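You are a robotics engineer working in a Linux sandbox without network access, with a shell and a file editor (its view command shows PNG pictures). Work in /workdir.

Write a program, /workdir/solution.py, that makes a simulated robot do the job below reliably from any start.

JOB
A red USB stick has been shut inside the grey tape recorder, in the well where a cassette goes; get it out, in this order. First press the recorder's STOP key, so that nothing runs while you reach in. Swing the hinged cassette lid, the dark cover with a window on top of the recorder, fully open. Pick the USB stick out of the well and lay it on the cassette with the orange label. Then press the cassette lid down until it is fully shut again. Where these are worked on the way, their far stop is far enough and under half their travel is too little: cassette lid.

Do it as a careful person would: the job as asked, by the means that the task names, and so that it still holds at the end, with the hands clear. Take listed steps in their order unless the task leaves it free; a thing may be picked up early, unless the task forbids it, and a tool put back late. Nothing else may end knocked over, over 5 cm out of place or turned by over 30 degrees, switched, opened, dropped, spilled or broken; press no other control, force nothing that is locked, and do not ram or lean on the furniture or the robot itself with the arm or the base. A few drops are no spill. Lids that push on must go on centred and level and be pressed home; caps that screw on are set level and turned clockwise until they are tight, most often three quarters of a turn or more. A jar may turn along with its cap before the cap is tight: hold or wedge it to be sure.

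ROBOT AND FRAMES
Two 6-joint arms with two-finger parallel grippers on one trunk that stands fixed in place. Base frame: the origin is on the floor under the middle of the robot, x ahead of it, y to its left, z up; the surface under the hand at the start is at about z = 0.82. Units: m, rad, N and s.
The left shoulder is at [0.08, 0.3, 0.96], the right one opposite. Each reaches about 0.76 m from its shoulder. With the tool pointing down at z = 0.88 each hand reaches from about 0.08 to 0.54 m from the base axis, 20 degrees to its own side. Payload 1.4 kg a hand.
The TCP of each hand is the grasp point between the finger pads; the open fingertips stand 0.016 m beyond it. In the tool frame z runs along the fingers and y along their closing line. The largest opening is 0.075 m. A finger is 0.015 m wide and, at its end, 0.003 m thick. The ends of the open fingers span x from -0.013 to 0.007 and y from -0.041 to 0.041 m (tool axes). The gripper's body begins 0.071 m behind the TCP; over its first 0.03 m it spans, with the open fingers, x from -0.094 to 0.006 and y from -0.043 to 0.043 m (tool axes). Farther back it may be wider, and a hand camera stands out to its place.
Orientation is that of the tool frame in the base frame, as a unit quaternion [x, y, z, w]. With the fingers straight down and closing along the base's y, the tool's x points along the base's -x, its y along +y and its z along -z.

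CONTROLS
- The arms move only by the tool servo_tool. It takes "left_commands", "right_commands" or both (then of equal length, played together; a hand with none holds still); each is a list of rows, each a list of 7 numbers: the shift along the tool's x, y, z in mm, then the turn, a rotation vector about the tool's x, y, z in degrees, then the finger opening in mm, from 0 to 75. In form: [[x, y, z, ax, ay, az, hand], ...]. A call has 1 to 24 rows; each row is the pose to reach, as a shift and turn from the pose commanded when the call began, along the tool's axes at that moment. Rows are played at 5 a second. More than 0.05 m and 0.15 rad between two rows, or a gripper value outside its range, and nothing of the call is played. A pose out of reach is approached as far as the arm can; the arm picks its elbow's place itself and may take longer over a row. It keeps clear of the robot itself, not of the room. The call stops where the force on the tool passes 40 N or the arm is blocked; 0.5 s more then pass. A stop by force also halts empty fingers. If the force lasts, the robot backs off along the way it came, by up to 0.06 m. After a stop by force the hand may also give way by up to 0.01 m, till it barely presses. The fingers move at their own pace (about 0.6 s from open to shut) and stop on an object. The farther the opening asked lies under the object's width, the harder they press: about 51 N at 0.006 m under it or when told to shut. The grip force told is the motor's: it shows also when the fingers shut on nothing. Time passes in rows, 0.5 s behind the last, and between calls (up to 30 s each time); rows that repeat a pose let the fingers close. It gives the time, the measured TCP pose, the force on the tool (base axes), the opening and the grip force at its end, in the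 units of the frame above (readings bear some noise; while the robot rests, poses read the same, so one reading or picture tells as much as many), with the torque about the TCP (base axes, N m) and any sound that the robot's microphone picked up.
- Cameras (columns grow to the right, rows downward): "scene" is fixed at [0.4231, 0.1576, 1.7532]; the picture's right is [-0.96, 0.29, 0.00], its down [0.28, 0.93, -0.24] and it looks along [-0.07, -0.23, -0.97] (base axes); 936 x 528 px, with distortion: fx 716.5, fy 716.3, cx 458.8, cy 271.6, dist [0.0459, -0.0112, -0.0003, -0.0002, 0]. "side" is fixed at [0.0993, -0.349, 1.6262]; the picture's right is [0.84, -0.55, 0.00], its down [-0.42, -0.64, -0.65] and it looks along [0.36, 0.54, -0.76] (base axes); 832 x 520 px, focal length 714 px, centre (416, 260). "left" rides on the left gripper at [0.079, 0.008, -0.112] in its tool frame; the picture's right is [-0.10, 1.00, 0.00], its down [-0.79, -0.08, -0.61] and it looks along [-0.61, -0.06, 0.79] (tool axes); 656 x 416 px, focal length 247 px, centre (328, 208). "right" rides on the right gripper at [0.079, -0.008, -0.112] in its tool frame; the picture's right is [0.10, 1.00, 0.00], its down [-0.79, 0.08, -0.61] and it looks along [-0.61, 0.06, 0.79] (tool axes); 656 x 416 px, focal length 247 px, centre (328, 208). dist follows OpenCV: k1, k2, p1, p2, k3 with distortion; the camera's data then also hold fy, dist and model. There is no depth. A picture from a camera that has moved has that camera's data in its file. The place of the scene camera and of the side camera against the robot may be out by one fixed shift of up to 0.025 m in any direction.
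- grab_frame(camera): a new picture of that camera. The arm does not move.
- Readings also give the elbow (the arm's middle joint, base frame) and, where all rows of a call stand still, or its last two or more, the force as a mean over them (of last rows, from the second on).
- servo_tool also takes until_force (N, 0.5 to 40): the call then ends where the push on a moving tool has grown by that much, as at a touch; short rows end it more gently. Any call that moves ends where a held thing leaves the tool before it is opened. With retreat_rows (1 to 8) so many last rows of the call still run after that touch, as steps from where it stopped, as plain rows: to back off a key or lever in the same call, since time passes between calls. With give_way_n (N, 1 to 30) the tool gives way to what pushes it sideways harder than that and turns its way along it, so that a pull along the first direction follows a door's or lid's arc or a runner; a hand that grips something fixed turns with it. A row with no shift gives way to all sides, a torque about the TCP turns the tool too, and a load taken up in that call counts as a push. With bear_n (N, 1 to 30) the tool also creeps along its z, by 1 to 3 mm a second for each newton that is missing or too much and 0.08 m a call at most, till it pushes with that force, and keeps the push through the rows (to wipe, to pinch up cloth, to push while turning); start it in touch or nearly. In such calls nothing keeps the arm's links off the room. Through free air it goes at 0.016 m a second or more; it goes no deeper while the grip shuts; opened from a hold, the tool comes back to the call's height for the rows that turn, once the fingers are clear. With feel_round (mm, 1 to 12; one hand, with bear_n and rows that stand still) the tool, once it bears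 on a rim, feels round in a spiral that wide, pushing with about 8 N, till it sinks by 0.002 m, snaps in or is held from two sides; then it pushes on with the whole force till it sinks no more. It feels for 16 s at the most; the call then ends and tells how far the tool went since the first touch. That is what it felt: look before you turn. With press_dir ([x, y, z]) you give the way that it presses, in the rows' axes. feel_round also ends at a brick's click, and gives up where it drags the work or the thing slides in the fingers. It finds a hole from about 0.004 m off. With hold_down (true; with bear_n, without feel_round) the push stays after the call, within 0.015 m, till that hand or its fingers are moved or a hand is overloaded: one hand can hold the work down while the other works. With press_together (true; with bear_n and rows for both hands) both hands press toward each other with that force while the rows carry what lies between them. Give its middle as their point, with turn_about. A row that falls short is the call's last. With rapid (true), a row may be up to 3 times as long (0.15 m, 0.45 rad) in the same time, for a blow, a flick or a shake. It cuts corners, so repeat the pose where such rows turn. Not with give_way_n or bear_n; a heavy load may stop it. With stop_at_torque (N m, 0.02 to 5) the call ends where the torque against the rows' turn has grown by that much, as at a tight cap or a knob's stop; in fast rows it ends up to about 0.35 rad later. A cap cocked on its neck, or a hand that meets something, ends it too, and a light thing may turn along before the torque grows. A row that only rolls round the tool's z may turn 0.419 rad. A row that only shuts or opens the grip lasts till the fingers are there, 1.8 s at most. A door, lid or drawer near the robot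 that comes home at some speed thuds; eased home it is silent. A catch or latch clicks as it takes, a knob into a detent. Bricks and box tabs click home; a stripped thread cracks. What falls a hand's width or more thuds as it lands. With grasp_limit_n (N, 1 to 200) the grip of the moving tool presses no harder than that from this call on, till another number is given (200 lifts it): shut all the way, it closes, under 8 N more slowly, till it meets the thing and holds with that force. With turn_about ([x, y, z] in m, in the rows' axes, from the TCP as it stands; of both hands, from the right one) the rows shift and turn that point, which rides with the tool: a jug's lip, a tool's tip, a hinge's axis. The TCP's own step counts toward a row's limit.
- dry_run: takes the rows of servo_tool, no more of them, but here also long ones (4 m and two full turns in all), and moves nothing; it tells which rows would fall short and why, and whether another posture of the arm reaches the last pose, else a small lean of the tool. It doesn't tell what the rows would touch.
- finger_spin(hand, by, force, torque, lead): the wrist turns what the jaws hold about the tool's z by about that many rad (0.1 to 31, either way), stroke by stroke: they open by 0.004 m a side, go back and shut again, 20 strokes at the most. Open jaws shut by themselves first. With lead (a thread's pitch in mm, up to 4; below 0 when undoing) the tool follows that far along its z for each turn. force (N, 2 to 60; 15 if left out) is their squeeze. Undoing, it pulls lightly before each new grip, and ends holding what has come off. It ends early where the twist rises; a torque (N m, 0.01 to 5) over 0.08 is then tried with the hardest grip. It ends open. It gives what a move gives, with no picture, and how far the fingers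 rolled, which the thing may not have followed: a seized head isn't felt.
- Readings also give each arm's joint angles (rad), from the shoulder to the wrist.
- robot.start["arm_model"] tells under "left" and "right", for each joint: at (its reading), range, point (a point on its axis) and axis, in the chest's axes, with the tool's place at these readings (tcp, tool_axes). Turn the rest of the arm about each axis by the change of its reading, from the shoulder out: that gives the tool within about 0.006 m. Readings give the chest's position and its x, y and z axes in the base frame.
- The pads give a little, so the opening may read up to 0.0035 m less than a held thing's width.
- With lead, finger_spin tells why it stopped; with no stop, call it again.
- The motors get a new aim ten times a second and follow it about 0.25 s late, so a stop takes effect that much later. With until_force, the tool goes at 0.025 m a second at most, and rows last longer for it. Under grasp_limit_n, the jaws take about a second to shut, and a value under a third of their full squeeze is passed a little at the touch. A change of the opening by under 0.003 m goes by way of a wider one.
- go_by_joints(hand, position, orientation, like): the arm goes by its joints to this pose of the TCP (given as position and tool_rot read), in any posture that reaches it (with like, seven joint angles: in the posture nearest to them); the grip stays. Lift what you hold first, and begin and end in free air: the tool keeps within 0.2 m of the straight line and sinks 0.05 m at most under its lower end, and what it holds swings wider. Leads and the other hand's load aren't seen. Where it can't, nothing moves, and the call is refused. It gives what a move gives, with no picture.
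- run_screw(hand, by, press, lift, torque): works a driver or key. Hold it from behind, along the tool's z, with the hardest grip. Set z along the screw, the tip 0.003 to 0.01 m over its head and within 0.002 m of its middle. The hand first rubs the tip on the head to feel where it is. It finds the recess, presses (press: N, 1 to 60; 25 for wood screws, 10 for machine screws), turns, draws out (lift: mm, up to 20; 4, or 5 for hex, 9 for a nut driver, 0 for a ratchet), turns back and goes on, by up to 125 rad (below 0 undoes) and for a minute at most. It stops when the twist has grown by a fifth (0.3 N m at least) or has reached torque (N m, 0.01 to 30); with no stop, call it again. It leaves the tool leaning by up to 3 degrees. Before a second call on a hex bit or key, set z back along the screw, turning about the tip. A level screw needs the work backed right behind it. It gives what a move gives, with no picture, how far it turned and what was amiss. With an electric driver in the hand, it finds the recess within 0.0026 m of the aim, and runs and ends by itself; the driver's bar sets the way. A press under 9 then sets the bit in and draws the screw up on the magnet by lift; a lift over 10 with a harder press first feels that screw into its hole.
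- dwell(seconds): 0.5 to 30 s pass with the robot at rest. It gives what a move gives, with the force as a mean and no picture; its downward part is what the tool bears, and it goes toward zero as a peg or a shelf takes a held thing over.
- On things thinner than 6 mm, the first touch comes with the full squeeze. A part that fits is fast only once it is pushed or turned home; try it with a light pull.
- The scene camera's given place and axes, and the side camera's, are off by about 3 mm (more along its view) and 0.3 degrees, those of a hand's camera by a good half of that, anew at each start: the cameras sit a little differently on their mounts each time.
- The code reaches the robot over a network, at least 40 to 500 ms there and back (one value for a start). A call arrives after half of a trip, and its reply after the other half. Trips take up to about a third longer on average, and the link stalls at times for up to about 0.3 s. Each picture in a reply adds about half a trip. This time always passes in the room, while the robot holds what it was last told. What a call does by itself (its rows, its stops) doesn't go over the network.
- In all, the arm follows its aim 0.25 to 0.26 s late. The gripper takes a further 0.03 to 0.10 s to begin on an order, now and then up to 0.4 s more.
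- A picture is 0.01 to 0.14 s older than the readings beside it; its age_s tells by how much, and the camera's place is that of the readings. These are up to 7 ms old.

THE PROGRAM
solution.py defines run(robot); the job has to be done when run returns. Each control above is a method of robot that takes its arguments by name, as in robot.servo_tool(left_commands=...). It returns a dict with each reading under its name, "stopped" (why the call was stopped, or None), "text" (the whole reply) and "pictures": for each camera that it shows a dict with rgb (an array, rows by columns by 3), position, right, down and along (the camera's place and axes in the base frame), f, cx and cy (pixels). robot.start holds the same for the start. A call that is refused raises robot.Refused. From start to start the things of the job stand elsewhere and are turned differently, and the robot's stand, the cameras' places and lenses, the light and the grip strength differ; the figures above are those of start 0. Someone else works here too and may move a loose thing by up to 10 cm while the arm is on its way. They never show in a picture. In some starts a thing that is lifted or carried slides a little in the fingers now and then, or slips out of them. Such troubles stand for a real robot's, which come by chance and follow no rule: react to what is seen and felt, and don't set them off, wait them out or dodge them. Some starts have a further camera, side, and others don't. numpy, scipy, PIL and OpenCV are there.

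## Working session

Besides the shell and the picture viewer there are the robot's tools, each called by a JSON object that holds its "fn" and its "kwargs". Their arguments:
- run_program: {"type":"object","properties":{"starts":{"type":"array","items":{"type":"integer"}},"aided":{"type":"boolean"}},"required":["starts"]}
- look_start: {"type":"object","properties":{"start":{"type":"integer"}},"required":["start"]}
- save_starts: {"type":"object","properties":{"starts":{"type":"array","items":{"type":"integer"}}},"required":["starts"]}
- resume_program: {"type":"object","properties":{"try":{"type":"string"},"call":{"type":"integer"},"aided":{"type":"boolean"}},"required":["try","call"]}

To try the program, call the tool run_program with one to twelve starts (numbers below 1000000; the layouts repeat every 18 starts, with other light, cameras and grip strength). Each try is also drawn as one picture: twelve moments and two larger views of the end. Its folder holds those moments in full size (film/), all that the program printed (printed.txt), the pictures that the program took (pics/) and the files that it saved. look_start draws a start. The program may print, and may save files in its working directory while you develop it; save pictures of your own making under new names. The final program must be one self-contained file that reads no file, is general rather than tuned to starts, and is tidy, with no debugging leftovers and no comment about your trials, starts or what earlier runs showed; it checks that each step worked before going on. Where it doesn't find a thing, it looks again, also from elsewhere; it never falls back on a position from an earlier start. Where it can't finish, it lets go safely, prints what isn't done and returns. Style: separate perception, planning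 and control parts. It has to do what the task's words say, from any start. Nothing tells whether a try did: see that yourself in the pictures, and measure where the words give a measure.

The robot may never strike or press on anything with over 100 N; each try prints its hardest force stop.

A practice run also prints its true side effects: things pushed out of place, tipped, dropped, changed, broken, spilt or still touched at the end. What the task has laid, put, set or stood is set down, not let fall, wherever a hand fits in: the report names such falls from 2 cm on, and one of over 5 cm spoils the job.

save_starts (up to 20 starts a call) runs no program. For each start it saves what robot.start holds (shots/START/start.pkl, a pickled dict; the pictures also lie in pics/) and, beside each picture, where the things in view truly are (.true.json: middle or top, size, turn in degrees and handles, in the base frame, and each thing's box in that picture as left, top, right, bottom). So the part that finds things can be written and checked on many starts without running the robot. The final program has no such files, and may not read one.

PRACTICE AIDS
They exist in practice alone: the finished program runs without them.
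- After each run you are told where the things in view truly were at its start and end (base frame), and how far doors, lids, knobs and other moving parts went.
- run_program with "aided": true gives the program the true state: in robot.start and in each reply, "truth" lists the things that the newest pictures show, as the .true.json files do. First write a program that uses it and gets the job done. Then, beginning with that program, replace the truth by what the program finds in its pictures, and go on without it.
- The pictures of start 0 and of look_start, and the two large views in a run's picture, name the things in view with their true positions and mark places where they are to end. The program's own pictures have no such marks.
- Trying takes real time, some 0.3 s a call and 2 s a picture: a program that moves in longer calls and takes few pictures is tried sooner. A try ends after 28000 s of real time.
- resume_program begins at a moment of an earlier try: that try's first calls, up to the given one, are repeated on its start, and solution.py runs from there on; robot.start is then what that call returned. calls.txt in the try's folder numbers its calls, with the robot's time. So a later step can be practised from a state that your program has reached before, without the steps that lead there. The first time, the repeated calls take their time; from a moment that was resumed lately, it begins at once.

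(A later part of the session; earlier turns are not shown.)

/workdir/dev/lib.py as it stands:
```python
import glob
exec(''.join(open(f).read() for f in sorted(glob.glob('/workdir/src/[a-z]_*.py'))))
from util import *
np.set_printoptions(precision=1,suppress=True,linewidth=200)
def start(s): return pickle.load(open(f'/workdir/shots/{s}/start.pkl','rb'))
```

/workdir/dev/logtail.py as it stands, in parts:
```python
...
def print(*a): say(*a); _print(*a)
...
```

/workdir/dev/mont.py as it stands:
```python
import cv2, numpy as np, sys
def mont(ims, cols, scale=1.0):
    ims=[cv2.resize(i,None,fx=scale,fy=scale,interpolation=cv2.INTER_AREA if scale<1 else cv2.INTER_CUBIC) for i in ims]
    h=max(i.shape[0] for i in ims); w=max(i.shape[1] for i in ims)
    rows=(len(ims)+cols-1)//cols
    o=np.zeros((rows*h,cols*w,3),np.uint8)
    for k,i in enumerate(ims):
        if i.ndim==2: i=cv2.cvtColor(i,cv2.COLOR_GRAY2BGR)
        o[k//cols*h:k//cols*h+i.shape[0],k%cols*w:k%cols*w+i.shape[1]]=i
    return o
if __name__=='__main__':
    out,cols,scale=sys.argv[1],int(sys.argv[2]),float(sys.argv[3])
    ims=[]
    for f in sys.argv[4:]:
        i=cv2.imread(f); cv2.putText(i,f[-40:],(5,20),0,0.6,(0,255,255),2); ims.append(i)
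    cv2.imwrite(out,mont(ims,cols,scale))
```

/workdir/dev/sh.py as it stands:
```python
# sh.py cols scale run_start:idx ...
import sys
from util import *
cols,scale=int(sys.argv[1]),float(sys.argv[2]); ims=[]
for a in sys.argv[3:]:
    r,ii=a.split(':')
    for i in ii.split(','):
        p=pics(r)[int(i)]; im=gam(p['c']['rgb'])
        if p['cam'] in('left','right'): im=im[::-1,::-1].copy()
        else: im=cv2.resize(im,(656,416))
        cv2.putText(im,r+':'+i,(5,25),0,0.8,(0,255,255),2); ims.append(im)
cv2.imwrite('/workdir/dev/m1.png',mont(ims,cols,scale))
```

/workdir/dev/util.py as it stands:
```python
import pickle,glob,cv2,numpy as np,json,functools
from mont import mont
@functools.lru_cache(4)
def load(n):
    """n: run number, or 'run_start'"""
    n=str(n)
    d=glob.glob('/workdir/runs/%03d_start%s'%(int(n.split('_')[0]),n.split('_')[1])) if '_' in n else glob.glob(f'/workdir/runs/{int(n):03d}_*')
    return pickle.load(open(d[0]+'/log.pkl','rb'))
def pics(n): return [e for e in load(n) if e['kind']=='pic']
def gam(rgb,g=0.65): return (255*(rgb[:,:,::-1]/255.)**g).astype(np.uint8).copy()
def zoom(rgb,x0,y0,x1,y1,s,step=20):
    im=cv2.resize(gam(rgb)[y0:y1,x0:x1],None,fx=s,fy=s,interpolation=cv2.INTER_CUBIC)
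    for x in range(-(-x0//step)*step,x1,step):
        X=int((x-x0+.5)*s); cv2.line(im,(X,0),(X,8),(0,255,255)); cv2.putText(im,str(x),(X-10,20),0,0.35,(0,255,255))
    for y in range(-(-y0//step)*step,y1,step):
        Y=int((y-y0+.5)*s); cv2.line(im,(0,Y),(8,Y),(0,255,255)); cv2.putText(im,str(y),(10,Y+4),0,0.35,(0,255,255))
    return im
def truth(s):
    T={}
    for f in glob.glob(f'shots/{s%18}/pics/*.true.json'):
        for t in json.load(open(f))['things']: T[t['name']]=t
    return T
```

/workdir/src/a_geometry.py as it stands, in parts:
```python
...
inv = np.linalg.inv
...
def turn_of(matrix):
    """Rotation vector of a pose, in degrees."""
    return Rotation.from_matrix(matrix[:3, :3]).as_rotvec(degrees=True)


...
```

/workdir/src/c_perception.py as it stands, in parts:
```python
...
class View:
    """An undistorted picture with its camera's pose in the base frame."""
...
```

View /workdir/dev/m1.png

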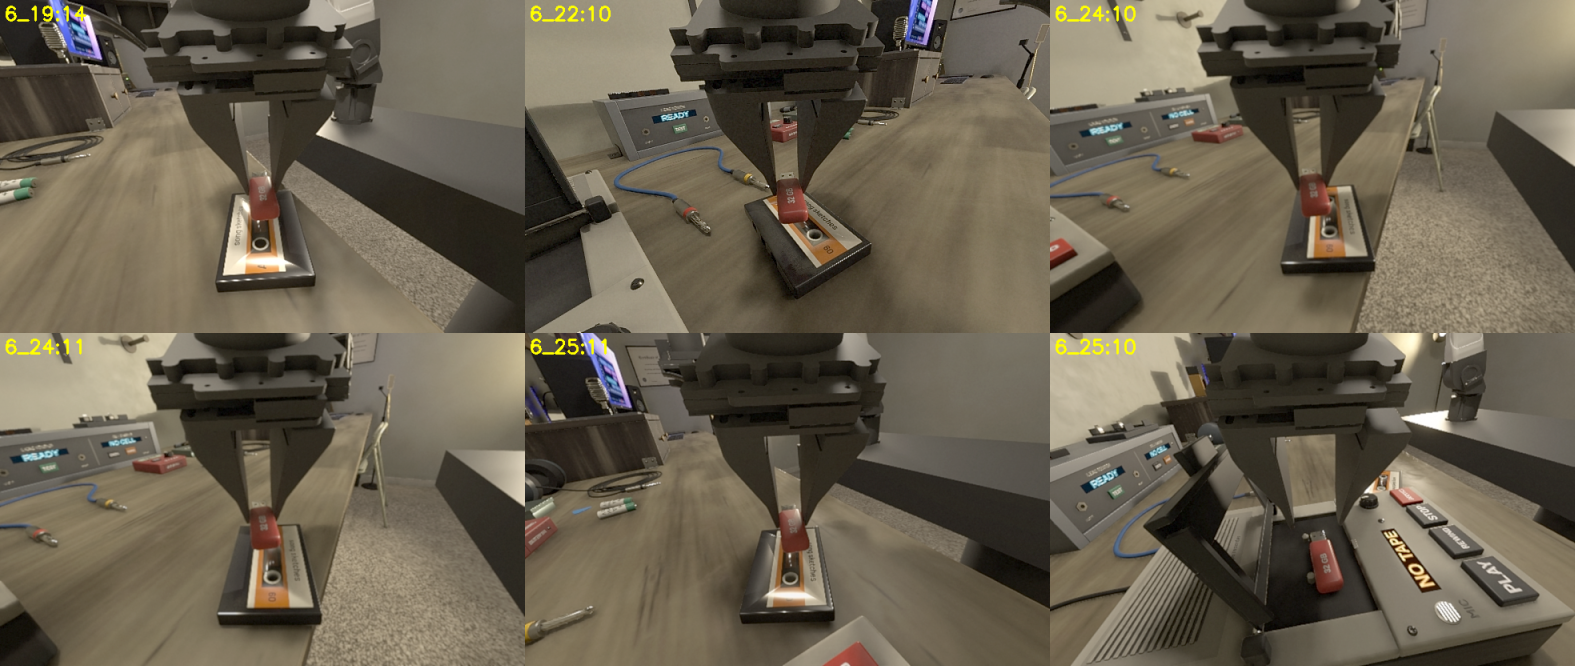

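```bash
cd /workdir && sed -n '/Done: press/,$p' runs/006_start26/log.txt | sed "s/('ora.*//; s/('usb[^)]*)//" | cut -c1-190 | head -85
```

```text
Done: press STOP
plan_route 1
  l 25.9 3 [496.5 134.2 889.5] lag [-2.9 -3.8 -4.6] f [1.1 0.3 0.2] op 58.0 0.1  
PIC 5 left -0.0  ('tap', [0.55, 0.13, 0.849], -90.0, 0) 
find_recorder ('[553.5 139.6 862.7] 1', 0.71, 283)
anchor ('[552.7 138.8 865. ] 0', 4.8, '[-3.  -2.9  0.8]')
  l 27.6 3 [499.2 136.1 879.9] lag [-0.7 -2.4 -1.2] f [ 6.  -2.7  1. ] op 58.0 0.1  
  l 28.5 1 [499.4 137.1 879. ] lag [-1.1 -3.3 -1.5] f [ 4.1 -2.2  0.2] op 58.0 0.0  
settle [-0.5 -1.4 -0.1]
  l 29.6 2 [499.6 138.2 872.5] lag [-1.3 -3.3 -0.1] f [ 4.6 -2.   1.4] op 58.0 0.1  
  l 30.4 1 [500.6 139.1 871.1] lag [-0.6 -2.6  1.2] f [ 2.8 -1.1  0.3] op 58.0 0.0  
  l 31.3 1 [500.3 138.9 869.9] lag [-0.5 -2.3  1.5] f [ 1.  -1.3  2. ] op 58.0 0.0  
settle [0.3 0.4 0.8]
  l 33.8 1 [499.8 138.9 867.2] lag [-1.  -2.2 -1.2] f [ 2.8 -1.7  1.1] op 35.9 8.3  
set_grip 35.9
  l 36.8 11 [523.9 138.6 927.5] lag [-2.3 -0.1 -4.3] f [-11.5   5.2  -6. ] op 35.7 7.8  
  l 37.9 1 [525.6 137.7 931.3] lag [-0.6 -0.9 -0.5] f [-3.3  0.4 -2.1] op 57.8 0.0  
set_grip 57.8
  l 39.3 3 [515.6 139.1 945.6] lag [ 0.8  1.3 -8.4] f [ 8.5 -2.2  0.6] op 57.8 0.1  
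plan_route 1
  l 40.4 2 [476.3 137.4 942.2] lag [-1.2 -1.  -7.8] f [ 6.4 -2.3  1.3] op 74.7 0.0  
PIC 6 left 44.9  ('tap', [0.55, 0.13, 0.849], -90.0, 0) 
mount [ 2.6  1.  -1.9] [ 0.6  0.3 -0.3]
find_recorder ('[551.5 138.4 864.6] -0', 0.7, 349)
anchor ('[551.3 139.5 865. ] 0', 5.3, '[-2.7 -2.8  1.2]')
measure_lid 44.5
plan_route 1
  l 43.0 3 [491.8 138.7 895.7] lag [ 0.5 -0.4 -4.9] f [-2.5  0.3  0.8] op 57.8 0.1  
PIC 7 left 44.9  ('tap', [0.55, 0.13, 0.849], -90.0, 0) 
find_recorder ('[553.6 139.7 857.8] 1', 0.72, 361)
anchor ('[555.  138.4 865. ] 0', 10.5, '[-3.4 -4.4  0.5]')
  l 47.5 17 [587.7 136.6 934.3] lag [-2.9 -1.9  4. ] f [-12.9   3.3  -2.6] op 57.8 0.0  
  l 48.4 1 [590.6 139.3 931.8] lag [-3.  -0.9  4.6] f [-5.1  3.  -1.4] op 57.8 0.1  
  l 49.3 1 [590.3 139.1 930.5] lag [-4.  -0.5  4.5] f [-4.3  1.1  0.6] op 57.8 0.1  
  l 50.2 1 [590.5 139.1 930.4] lag [-4.7 -0.2  4.7] f [-7.7  1.6 -0.5] op 57.8 0.0  
settle [-1.   0.5  0.2]
  l 51.7 4 [550.3 138.4 926. ] lag [-0.1  0.1 -4.2] f [ 8.5 -2.2  1.7] op 57.8 0.1  
plan_route 1
  l 53.0 3 [479.6 140.3 942.4] lag [-0.3  2.2 -7.5] f [ 3.7 -1.2 -0.1] op 74.8 0.1  
PIC 8 left 105.0  ('tap', [0.55, 0.13, 0.849], -90.0, 0) 
mount [ 2.6  1.  -1.9] [ 0.6  0.3 -0.2]
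find_recorder ('[552.9 137.3 870.7] -0', 0.85, 399)
anchor ('[552.9 139.  865. ] 0', 4.9, '[-2.7 -4.4  1. ]')
measure_lid 97.0
plan_route 1
  l 55.2 3 [550.2 136.2 934.3] lag [-2.4 -2.6  3.5] f [-8.3  3.6 -2. ] op 60.0 0.1  
PIC 9 left 105.0  ('tap', [0.55, 0.13, 0.849], -90.0, 0) 
find_recorder ('[555.3 138.2 860.6] 1', 0.62, 150)
anchor ('[551.9 137.1 865. ] 0', 9.7, '[-3.3 -2.1  0.2]')
  l 59.6 17 [585.9 134.9 934.5] lag [-1.5 -2.3  4.1] f [-5.9  2.1 -2.7] op 57.5 0.0  
  l 60.5 1 [587.7 138.1 930.2] lag [-2.4 -1.1  3.3] f [-6.3  1.6 -1. ] op 57.5 0.0  
  l 61.4 1 [589.4 137.2 931. ] lag [-2.1 -1.3  4. ] f [-6.4  1.6  0.1] op 57.5 0.1  
settle [-0.  -0.1  0.7]
  l 62.9 4 [547.4 137.7 925.1] lag [ 0.3  0.6 -5.1] f [ 6.4 -0.6  1. ] op 57.5 0.0  
plan_route 1
  l 64.2 3 [475.9 141.2 941.9] lag [-0.8  4.3 -8.1] f [ 1.6 -0.1 -1.5] op 75.0 0.1  
PIC 10 left 105.0  ('tap', [0.55, 0.13, 0.849], -90.0, 0) 
find_recorder ('[549.6 137.  866. ] -1', 0.85, 409)
anchor ('[553.1 138.9 865. ] 0', 5.7, '[-2.8 -4.4  0.9]')
measure_lid 105.0
Done: open the lid
PIC 11 left 105.0  ('tap', [0.55, 0.13, 0.849], -90.0, 0) 
find_sticks ['[544.8 149.6 857.7] 89']
plan_grasp ('[544.6 142.1 857.7]', 'tilt 20', 'head -92')
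plan_route 1
! l 68.8 14 [535.4 142.5 881.8] lag [-9.1  0.3 -0.9] f [ 4.2 -2.   0.5] op 33.0 0.1  ['left hand out of reach, approached as far as the arm can: row 14 (row 14: joint 4 at its end (1 is at t
PIC 12 left 105.0  ('tap', [0.55, 0.13, 0.849], -90.0, 0) 
find_recorder None
find_cassette None
find_sticks []
PIC 13 left 105.0  ('tap', [0.55, 0.13, 0.849], -90.0, 0) 
find_cassette None
find_sticks []
PIC 14 scene 105.0  ('tap', [0.55, 0.13, 0.849], -90.0, 0) 
find_sticks []
PIC 15 side 105.0  ('tap', [0.55, 0.13, 0.849], -90.0, 0) 
find_sticks ['[537.5 134.2 857.7] 88']
plan_grasp ('[537.8 142.4 857.7]', 'tilt 28', 'head -93')
plan_route 1
  l 72.0 2 [535.6 139.9 881.2] lag [-2.7 -2.5 -1.5] f [ 5.8 -1.4  0.4] op 33.0 0.1  
PIC 16 left 105.0  ('tap', [0.55, 0.13, 0.849], -90.0, 0) 
find_recorder None
find_cassette None
find_sticks ['[566.6 135.5 857.7] 92']
plan_grasp ('[566.4 142.3 857.7]', 'tilt 28', 'head -95')
```

```bash
cd /workdir && sed -n '/Done: open/,/Done: lay/p' runs/006_start23/log.txt | sed "s/('tap[^)]*)//" | cut -c1-150 | head -48; echo ==== 21;  sed -n '/^plan_lay/,/Done: lay/p' runs/006_start21/log.txt | sed "s/('tap[^)]*)//" | cut -c1-150 | tail -32
```

```text
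Done: open the lid
PIC 12 left 105.0 ('usb', [0.541, 0.085, 0.862], -89.0, 0)  ('ora', [0.431, -0.192, 0.825], -58.0, 0)
find_sticks ['[541.9  95.1 857.7] 89']
plan_grasp ('[541.8  87.2 857.7]', 'tilt 29', 'head -94')
plan_route 1
  l 80.5 14 [540.2  87.1 887.2] lag [-1.6 -0.1  4.5] f [-13.8   3.8  -3.2] op 32.9 0.0  
PIC 13 left 105.0 ('usb', [0.541, 0.085, 0.862], -89.0, 0)  ('ora', [0.431, -0.192, 0.825], -58.0, 0)
find_recorder ('[553.3  78.1 862.2] 0', 0.49, 264)
anchor ('[553.   78.6 865. ] 0', 4.6, '[ 0.8 -1.8  3.9]')
find_sticks ['[546.   85.  857.7] 93']
plan_grasp ('[546.2  81.3 857.7]', 'tilt 29', 'head -90')
  l 82.2 2 [546.8  80.9 875.2] lag [ 0.6 -0.2  0.5] f [-6.5  2.2 -0.6] op 32.9 0.0  
  l 83.1 1 [546.7  81.6 872.7] lag [ 1.   0.3 -0. ] f [-0.9  0.4  1.1] op 32.9 0.0  
settle [ 0.6  0.5 -0. ]
  l 84.0 1 [545.5  81.9 866.3] lag [ 0.2  0.9 -1.7] f [ 5.3 -0.8  0.5] op 32.9 0.0  
settle [-0.6  0.8 -0.4]
  l 84.9 1 [545.3  81.5 865.9] lag [-0.3  0.9 -0.1] f [ 6.6 -0.7  1.3] op 32.9 0.0  
  l 85.7 1 [545.4  81.5 865.8] lag [-0.6  1.1  1.8] f [4.5 0.2 2.4] op 32.9 0.3  
  l 86.6 1 [545.4  81.6 865.6] lag [-1.   1.4  3.6] f [ 5.7 -0.4  2.7] op 32.9 0.2  
  l 87.5 1 [545.4  81.6 865.5] lag [-1.4  1.6  5.5] f [ 7.4 -1.3  4.1] op 32.9 0.3  
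  l 88.3 1 [545.4  81.6 865.3] lag [-1.7  1.8  7.3] f [4.  0.8 4.2] op 32.9 0.4  
touch_down (True, '[-0.7  0.5  7.6]')
  l 89.2 1 [545.4  81.6 865.5] lag [-1.7  1.8  4.5] f [0.7 0.9 2.4] op 32.9 0.5  
  l 91.1 1 [545.4  80.8 865.3] lag [-1.7  0.9  4.3] f [-1.1  1.2  0.7] op 17.3 20.1  
set_grip 17.3
  l 92.8 5 [544.7  82.4 899.6] lag [-0.7  1.6 -0.7] f [-12.7   4.   -3.6] op 18.0 0.0  
plan_lay ('[ 437.1 -182.   829.5]', 'tilt 34', 'head -52')
plan_route 2
! l 93.9 14 [545.7  82.8 901.7] lag [0. 0. 0.] f [ 5.7 -2.2  1.8] op 0.0 40.0 stopped in row 1 (left hand): the held thing left the tool; the commande
The stick slipped out of the fingers.
PIC 14 left 105.0 ('usb', [0.54, 0.084, 0.866], -52.0, 7)  ('ora', [0.431, -0.192, 0.825], -58.0, 0)
find_cassette None
find_sticks ['[543.   78.5 857.7] 122']
plan_grasp ('[544.4  76.2 857.7]', 'tilt 28', 'head -59')
plan_route 1
  l 96.1 5 [544.6  78.  874.4] lag [ 0.4  1.7 -8.3] f [ 8.1 -2.6  0.5] op 33.1 0.1  
PIC 15 left 105.0 ('usb', [0.54, 0.084, 0.866], -52.0, 7)  ('ora', [0.431, -0.192, 0.825], -58.0, 0)
find_recorder ('[553.8  81.  869.6] 0', 0.63, 327)
anchor ('[553.3  81.1 865. ] 0', 0.3, '[ 1.4 -0.3  3.5]')
find_sticks ['[542.2  85.5 857.7] 127']
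plan_grasp ('[546.8  79.3 857.7]', 'tilt 28', 'head -54')
plan_grasp ('[546.8  79.3 857.7]', 'tilt 28', 'head -54')
plan_route 1
  l 97.4 1 [546.7  81.7 876. ] lag [ 0.1  2.4 -6.7] f [-2.1  1.  -1.5] op 33.1 0.0  
PIC 16 left 105.0 ('usb', [0.54, 0.084, 0.866], -52.0, 7)  ('ora', [0.431, -0.192, 0.825], -58.0, 0)
find_recorder ('[553.7  83.2 864.4] 0', 0.63, 333)
anchor ('[553.7  83.1 865. ] 0', 0.9, '[ 1.3 -0.3  3.5]')
find_sticks ['[542.4  87.7 857.7] 127']
==== 21
PIC 11 left 105.0 ('usb', [0.338, -0.082, 0.869], -54.0, 2)  ('ora', [0.323, -0.086, 0.825], -62.0, 0)
find_cassette ('[325.  -86.3 834.6] -62', 0.68, 368)
anchor ('[325.6 -88.4 829.5] -62', -2.1, '[-0.4 -1.8  2.3]')
plan_lay ('[325.6 -88.4 829.5]', 'tilt 28', 'head -56')
plan_route 1
  l 97.1 1 [325.9 -86.4 866.5] lag [0.4 2.1 2. ] f [-0.1  1.2  0.2] op 17.0 26.0  
PIC 12 left 105.0 ('usb', [0.324, -0.084, 0.869], -56.0, 1)  ('ora', [0.323, -0.086, 0.825], -62.0, 0)
find_cassette ('[326.4 -91.7 829.4] -62', 0.62, 329)
anchor ('[324.9 -93.1 829.5] -62', -2.3, '[-1.8 -0.2  2.3]')
  l 99.3 2 [325.5 -91.1 853.5] lag [0.6 2.  4. ] f [-3.4  7.4  0.1] op 17.0 25.7  
  l 100.6 2 [326.9 -94.7 848.3] lag [2.4 0.1 6.8] f [-0.7  2.4  2. ] op 17.0 25.4  
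  l 101.7 1 [325.4 -93.5 843.2] lag [2.5 0.1 5.4] f [ 0.9 -0.7  1.5] op 17.0 26.5  
settle [ 0.5 -0.3 -0.4]
  l 102.8 1 [324.8 -93.1 840.9] lag [2.1 0.3 5.1] f [-0.4 -0.4  2.2] op 17.0 26.1  
  l 104.0 1 [324.9 -93.5 839.1] lag [ 2.1 -0.   5.3] f [ 1.  -0.4  1.8] op 17.0 25.8  
  l 105.1 1 [325.2 -93.9 838.2] lag [ 2.4 -0.6  6.4] f [-0.3  1.5  1. ] op 17.0 25.9  
  l 106.2 1 [324.2 -93.4 835.8] lag [ 1.6 -0.5  6. ] f [ 1.  -0.6  0.8] op 17.0 26.1  
  l 107.3 1 [325.3 -93.8 835.1] lag [ 2.3 -1.   7.3] f [-0.3 -1.   2. ] op 17.0 25.6  
  l 108.5 1 [324.7 -92.8 832.4] lag [ 1.9 -0.3  6.6] f [-0.3  0.3  2.6] op 17.0 25.7  
  l 109.6 1 [325.8 -93.5 832.1] lag [ 2.8 -0.7  8.3] f [ 0.1 -1.3  3.4] op 17.0 26.0  
  l 110.7 1 [326.  -95.1 832. ] lag [ 3.3 -2.3 10.2] f [ 1.  -0.5  3.3] op 17.0 25.8  
  l 111.8 1 [325.9 -95.4 831.8] lag [ 3.7 -3.4 12. ] f [ 1.  -1.9  4.6] op 17.0 26.0  
touch_down (True, '[ 0.9 -2.   2.2]')
  l 112.9 1 [326.1 -95.4 832.1] lag [ 3.9 -3.4  9.3] f [ 2.5 -3.1  4.4] op 17.0 25.7  
  l 114.2 1 [327.  -96.6 832.2] lag [ 4.7 -4.6  9.4] f [ 1.7 -1.2  3.2] op 33.0 0.0  
set_grip 33.0
  l 116.4 6 [326.2 -94.6 858.2] lag [-0.7  1.9 -9. ] f [-1.8  2.5 -2.7] op 33.0 0.0  
PIC 13 left 105.0 ('usb', [0.319, -0.097, 0.835], -55.0, 0)  ('ora', [0.317, -0.091, 0.825], -61.0, 0)
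find_cassette ('[320.9 -99.7 828.6] -61', 0.64, 334)
anchor ('[ 322.9 -100.7  829.5] -61', -1.5, '[-3.2 -2.7  2.2]')
find_sticks ['[318.2 -96.1 829.6] 123']
Done: lay the stick on the cassette
```

```bash
cd /workdir && sed -n '/^PIC 16/,$p' runs/006_start26/log.txt | sed "s/('ora.*//" | cut -c1-170 | head -24; python3 dev/sh.py 3 0.8 6_26:12,16,15 6_23:13,14,16; python3 - <<'E'
import sys; sys.path.insert(0,'dev')
from util import *
for i in (10,12,16,17): print(i,pics('6_26')[i]['truth']['tape recorder'])
E
```

```text
PIC 16 left 105.0 ('usb', [0.541, 0.135, 0.862], -89.0, 0) ('tap', [0.55, 0.13, 0.849], -90.0, 0) 
find_recorder None
find_cassette None
find_sticks ['[566.6 135.5 857.7] 92']
plan_grasp ('[566.4 142.3 857.7]', 'tilt 28', 'head -95')
plan_grasp ('[566.4 142.3 857.7]', 'tilt 28', 'head -95')
plan_route 1
  l 74.1 3 [550.6 136.3 913.5] lag [0. 0. 0.] f [-0.8 -0.1 11.5] op 33.2 1.1  
plan_route 1
  l 75.2 2 [564.2 144.6 874.2] lag [-2.   2.  -8.4] f [-13.9   3.2   7.1] op 33.1 0.5  
PIC 17 left 105.0 ('usb', [0.586, 0.131, 0.862], -90.0, 0) ('tap', [0.595, 0.126, 0.849], -91.0, 0) 
find_recorder None
find_cassette None
find_sticks ['[588.2 148.8 865. ] 91']
plan_grasp None
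plan_grasp None
PIC 18 left 105.0 ('usb', [0.586, 0.131, 0.862], -90.0, 0) ('tap', [0.595, 0.126, 0.849], -91.0, 0) 
find_cassette None
find_sticks ['[588.3 149.4 865. ] 92']
plan_grasp None
PIC 19 left 105.0 ('usb', [0.586, 0.131, 0.862], -90.0, 0) ('tap', [0.595, 0.126, 0.849], -91.0, 0) 
find_cassette None
find_sticks ['[588.2 149.  865. ] 91']
plan_grasp None
10 {'name': 'tape recorder', 'centre': [0.55, 0.13, 0.849], 'size': [0.15, 0.26, 0.059], 'yaw': -90.0, 'tilt': 0, 'foot_top_z': [0.82, 0.879]}
12 {'name': 'tape recorder', 'centre': [0.55, 0.13, 0.849], 'size': [0.15, 0.26, 0.059], 'yaw': -90.0, 'tilt': 0, 'foot_top_z': [0.82, 0.879]}
16 {'name': 'tape recorder', 'centre': [0.55, 0.13, 0.849], 'size': [0.15, 0.26, 0.059], 'yaw': -90.0, 'tilt': 0, 'foot_top_z': [0.82, 0.879]}
17 {'name': 'tape recorder', 'centre': [0.595, 0.126, 0.849], 'size': [0.15, 0.26, 0.059], 'yaw': -91.0, 'tilt': 0, 'foot_top_z': [0.82, 0.879]}
```

View /workdir/dev/m1.png

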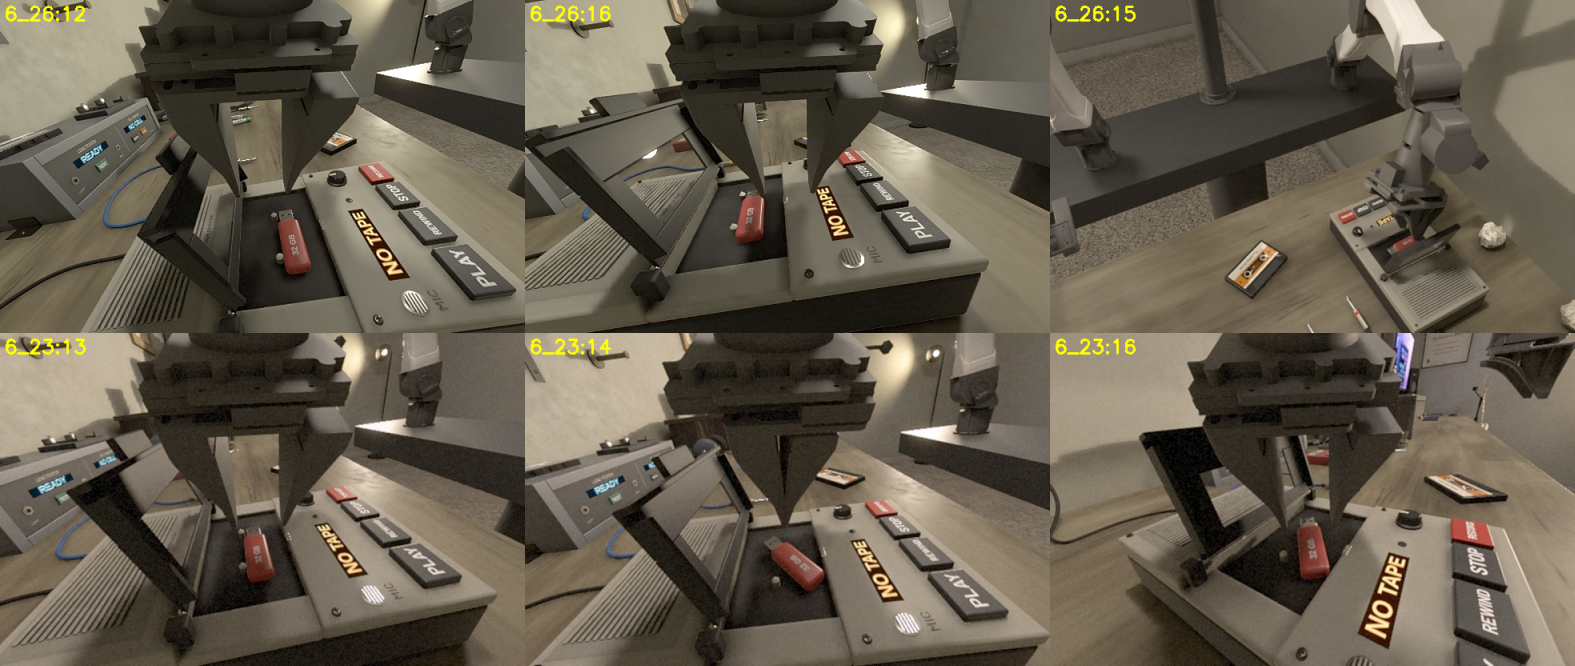

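```bash
cd /workdir/dev && cat > t20.py <<'E'
from lib import *
L=load('6_26')
n=-1
for e in L:
    if e['kind']=='pic':
        n+=1
        if e['cam']=='left' and n>=10:
            v=View(e['c']); m=inv(e['reading'])@v.pose
            print('pic',n,m[:3,3]*1000,turn_of(m),e['c'].get('age_s'))
        if n>17: break
    elif n>=10:
        r=e['r']; print('  go',e['reading'][:3,3]*1000,'cmd-read',(e['cmd']-e['reading'])[:3,3]*1000,turn_of(e['cmd']@inv(e['reading'])),'z',np.round(e['reading'][:3,2],2).tolist(),np.round(r['left_joint angles'],2).tolist())
print(r['text']); print(r.keys())
print(start(8)['arm_model']['left'])
E
python3 t20.py; sed -n 50,60p ../runs/006_start26/calls.txt | cut -c1-300
```

```text
pic 10 [  78.8    9.1 -112.7] [-28.3 -31.5  91.7] 0.03
pic 11 [  78.8    9.  -112.7] [-28.3 -31.5  91.7] 0.021
  go [535.  144.1 892.5] cmd-read [ 9.1 -0.3  0.9] [-0.7 -0.5 -3.5] z [-0.04, -0.29, -0.96] [0.3, 1.15, 0.0, 0.38, 1.56, 1.28, -1.23]
pic 12 [  82.4    8.1 -105.1] [-27.7 -31.9  91.1] 0.028
pic 13 [  82.5    8.2 -104. ] [-27.6 -31.9  91. ] 0.033
  go [534.6 143.9 891.5] cmd-read [2.7 2.5 1.5] [-0.1  1.4 -3.5] z [-0.01, -0.43, -0.9] [0.26, 0.94, 0.0, 0.79, 1.3, 1.14, -1.27]
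pic 16 [  78.4    6.1 -117.2] [-28.9 -31.2  92. ] 0.017
  go [544.8 138.3 923.1] cmd-read [0. 0. 0.] [-0.  0. -0.] z [0.28, -0.32, -0.91] [0.33, 0.67, 0.0, 1.19, 0.91, 1.36, -1.18]
  go [558.8 145.9 884. ] cmd-read [ 2.  -2.   8.4] [-0.9 -1.  -0.1] z [0.24, -0.28, -0.93] [0.32, 0.78, 0.0, 1.15, 0.89, 1.38, -1.26]
pic 17 [  81.3    7.4 -109.3] [-28.2 -31.4  91.8] 0.019
pic 18 [  81.3    7.6 -109.4] [-28.2 -31.4  91.8] 0.03
clock: 75.2
left_position: [0.5588, 0.1459, 0.884]
left_tool_rot: [0.709, 0.68, -0.009, 0.187]
left_ft_force: [-13.9, 3.2, 7.1]
left_moment: [-0.06, 0.32, 0.01]
left_opening: 0.0331
left_grip_force: 0.5
left_joint angles: [0.319, 0.775, 0.0, 1.147, 0.89, 1.382, -1.264]
left_elbow: [0.254, 0.236, 1.149]
right_position: [0.3301, -0.403, 0.962]
right_tool_rot: [0.001, 1.0, -0.006, 0.001]
right_ft_force: [1.3, -1.0, 0.2]
right_moment: [-0.03, -0.05, -0.02]
right_opening: 0.075
right_grip_force: 0.1
right_joint angles: [-0.312, 0.22, 0.0, 1.651, 1.265, 1.581, -0.309]
right_elbow: [0.134, -0.324, 1.2181]
left joints allow a turn about the tool's z of: [0.698, -3.491]
chest position: [-0.0003, -0.0001, 0.96]
chest axes: [[1.0, 0.0, 0.0003], [0.0, 1.0, 0.0], [-0.0003, 0.0, 1.0]]
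dict_keys(['stopped', 'text', 'clock', 'left_position', 'left_tool_rot', 'left_ft_force', 'left_moment', 'left_opening', 'left_grip_force', 'left_joint angles', 'left_elbow', 'right_position', 'right_tool_rot', 'right_ft_force', 'right_moment', 'right_opening', 'right_grip_force', 'right_joint angles', 'right_elbow', "left joints allow a turn about the tool's z of", 'chest position', 'chest axes', 'truth'])
{'at': [-0.00541, 0.4667, 0.0, 1.61268, 1.06011, 1.5783, -0.00541], 'range': [[-2.58309, 3.01942], [-1.53589, 2.05949], [0.0, 0.0], [0.03491, 3.05433], [-1.53589, 1.53589], [0.03491, 3.10669], [-2.05949, 2.05949]], 'point': [[0.06, 0.3, -0.0409], [0.08, 0.3001, 0.0], [0.08, 0.3001, 0.0], [0.1988, 0.3007, 0.2358], [0.442, 0.3021, 0.1689], [0.4816, 0.3023, 0.095], [0.4422, 0.3023, 0.0596]], 'axis': [[0.0, 0.0, -1.0], [-0.0054, 1.0, 0.0], [0.0, 0.0, 0.0], [-0.0054, 1.0, 0.0], [-0.0054, 1.0, 0.0], [1.0, 0.0054, 0.0022], [-0.0021, -0.0076, 1.0]], 'slides': [False, False, False, False, False, False, False], 'tcp': [0.3985, 0.3033, -0.0715], 'tool_axes': [[-1.0, 0.0, -0.0021], [0.0, 1.0, 0.0076], [0.0021, 0.0076, -1.0]]}
50 62.9 s servo_tool
51 64.2 s servo_tool
52 64.4 s grab_frame
53 65.2 s grab_frame
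54 68.8 s servo_tool
55 69.0 s grab_frame
56 69.9 s grab_frame
57 70.4 s grab_frame
58 70.8 s grab_frame
59 72.0 s servo_tool
60 72.1 s grab_frame
```

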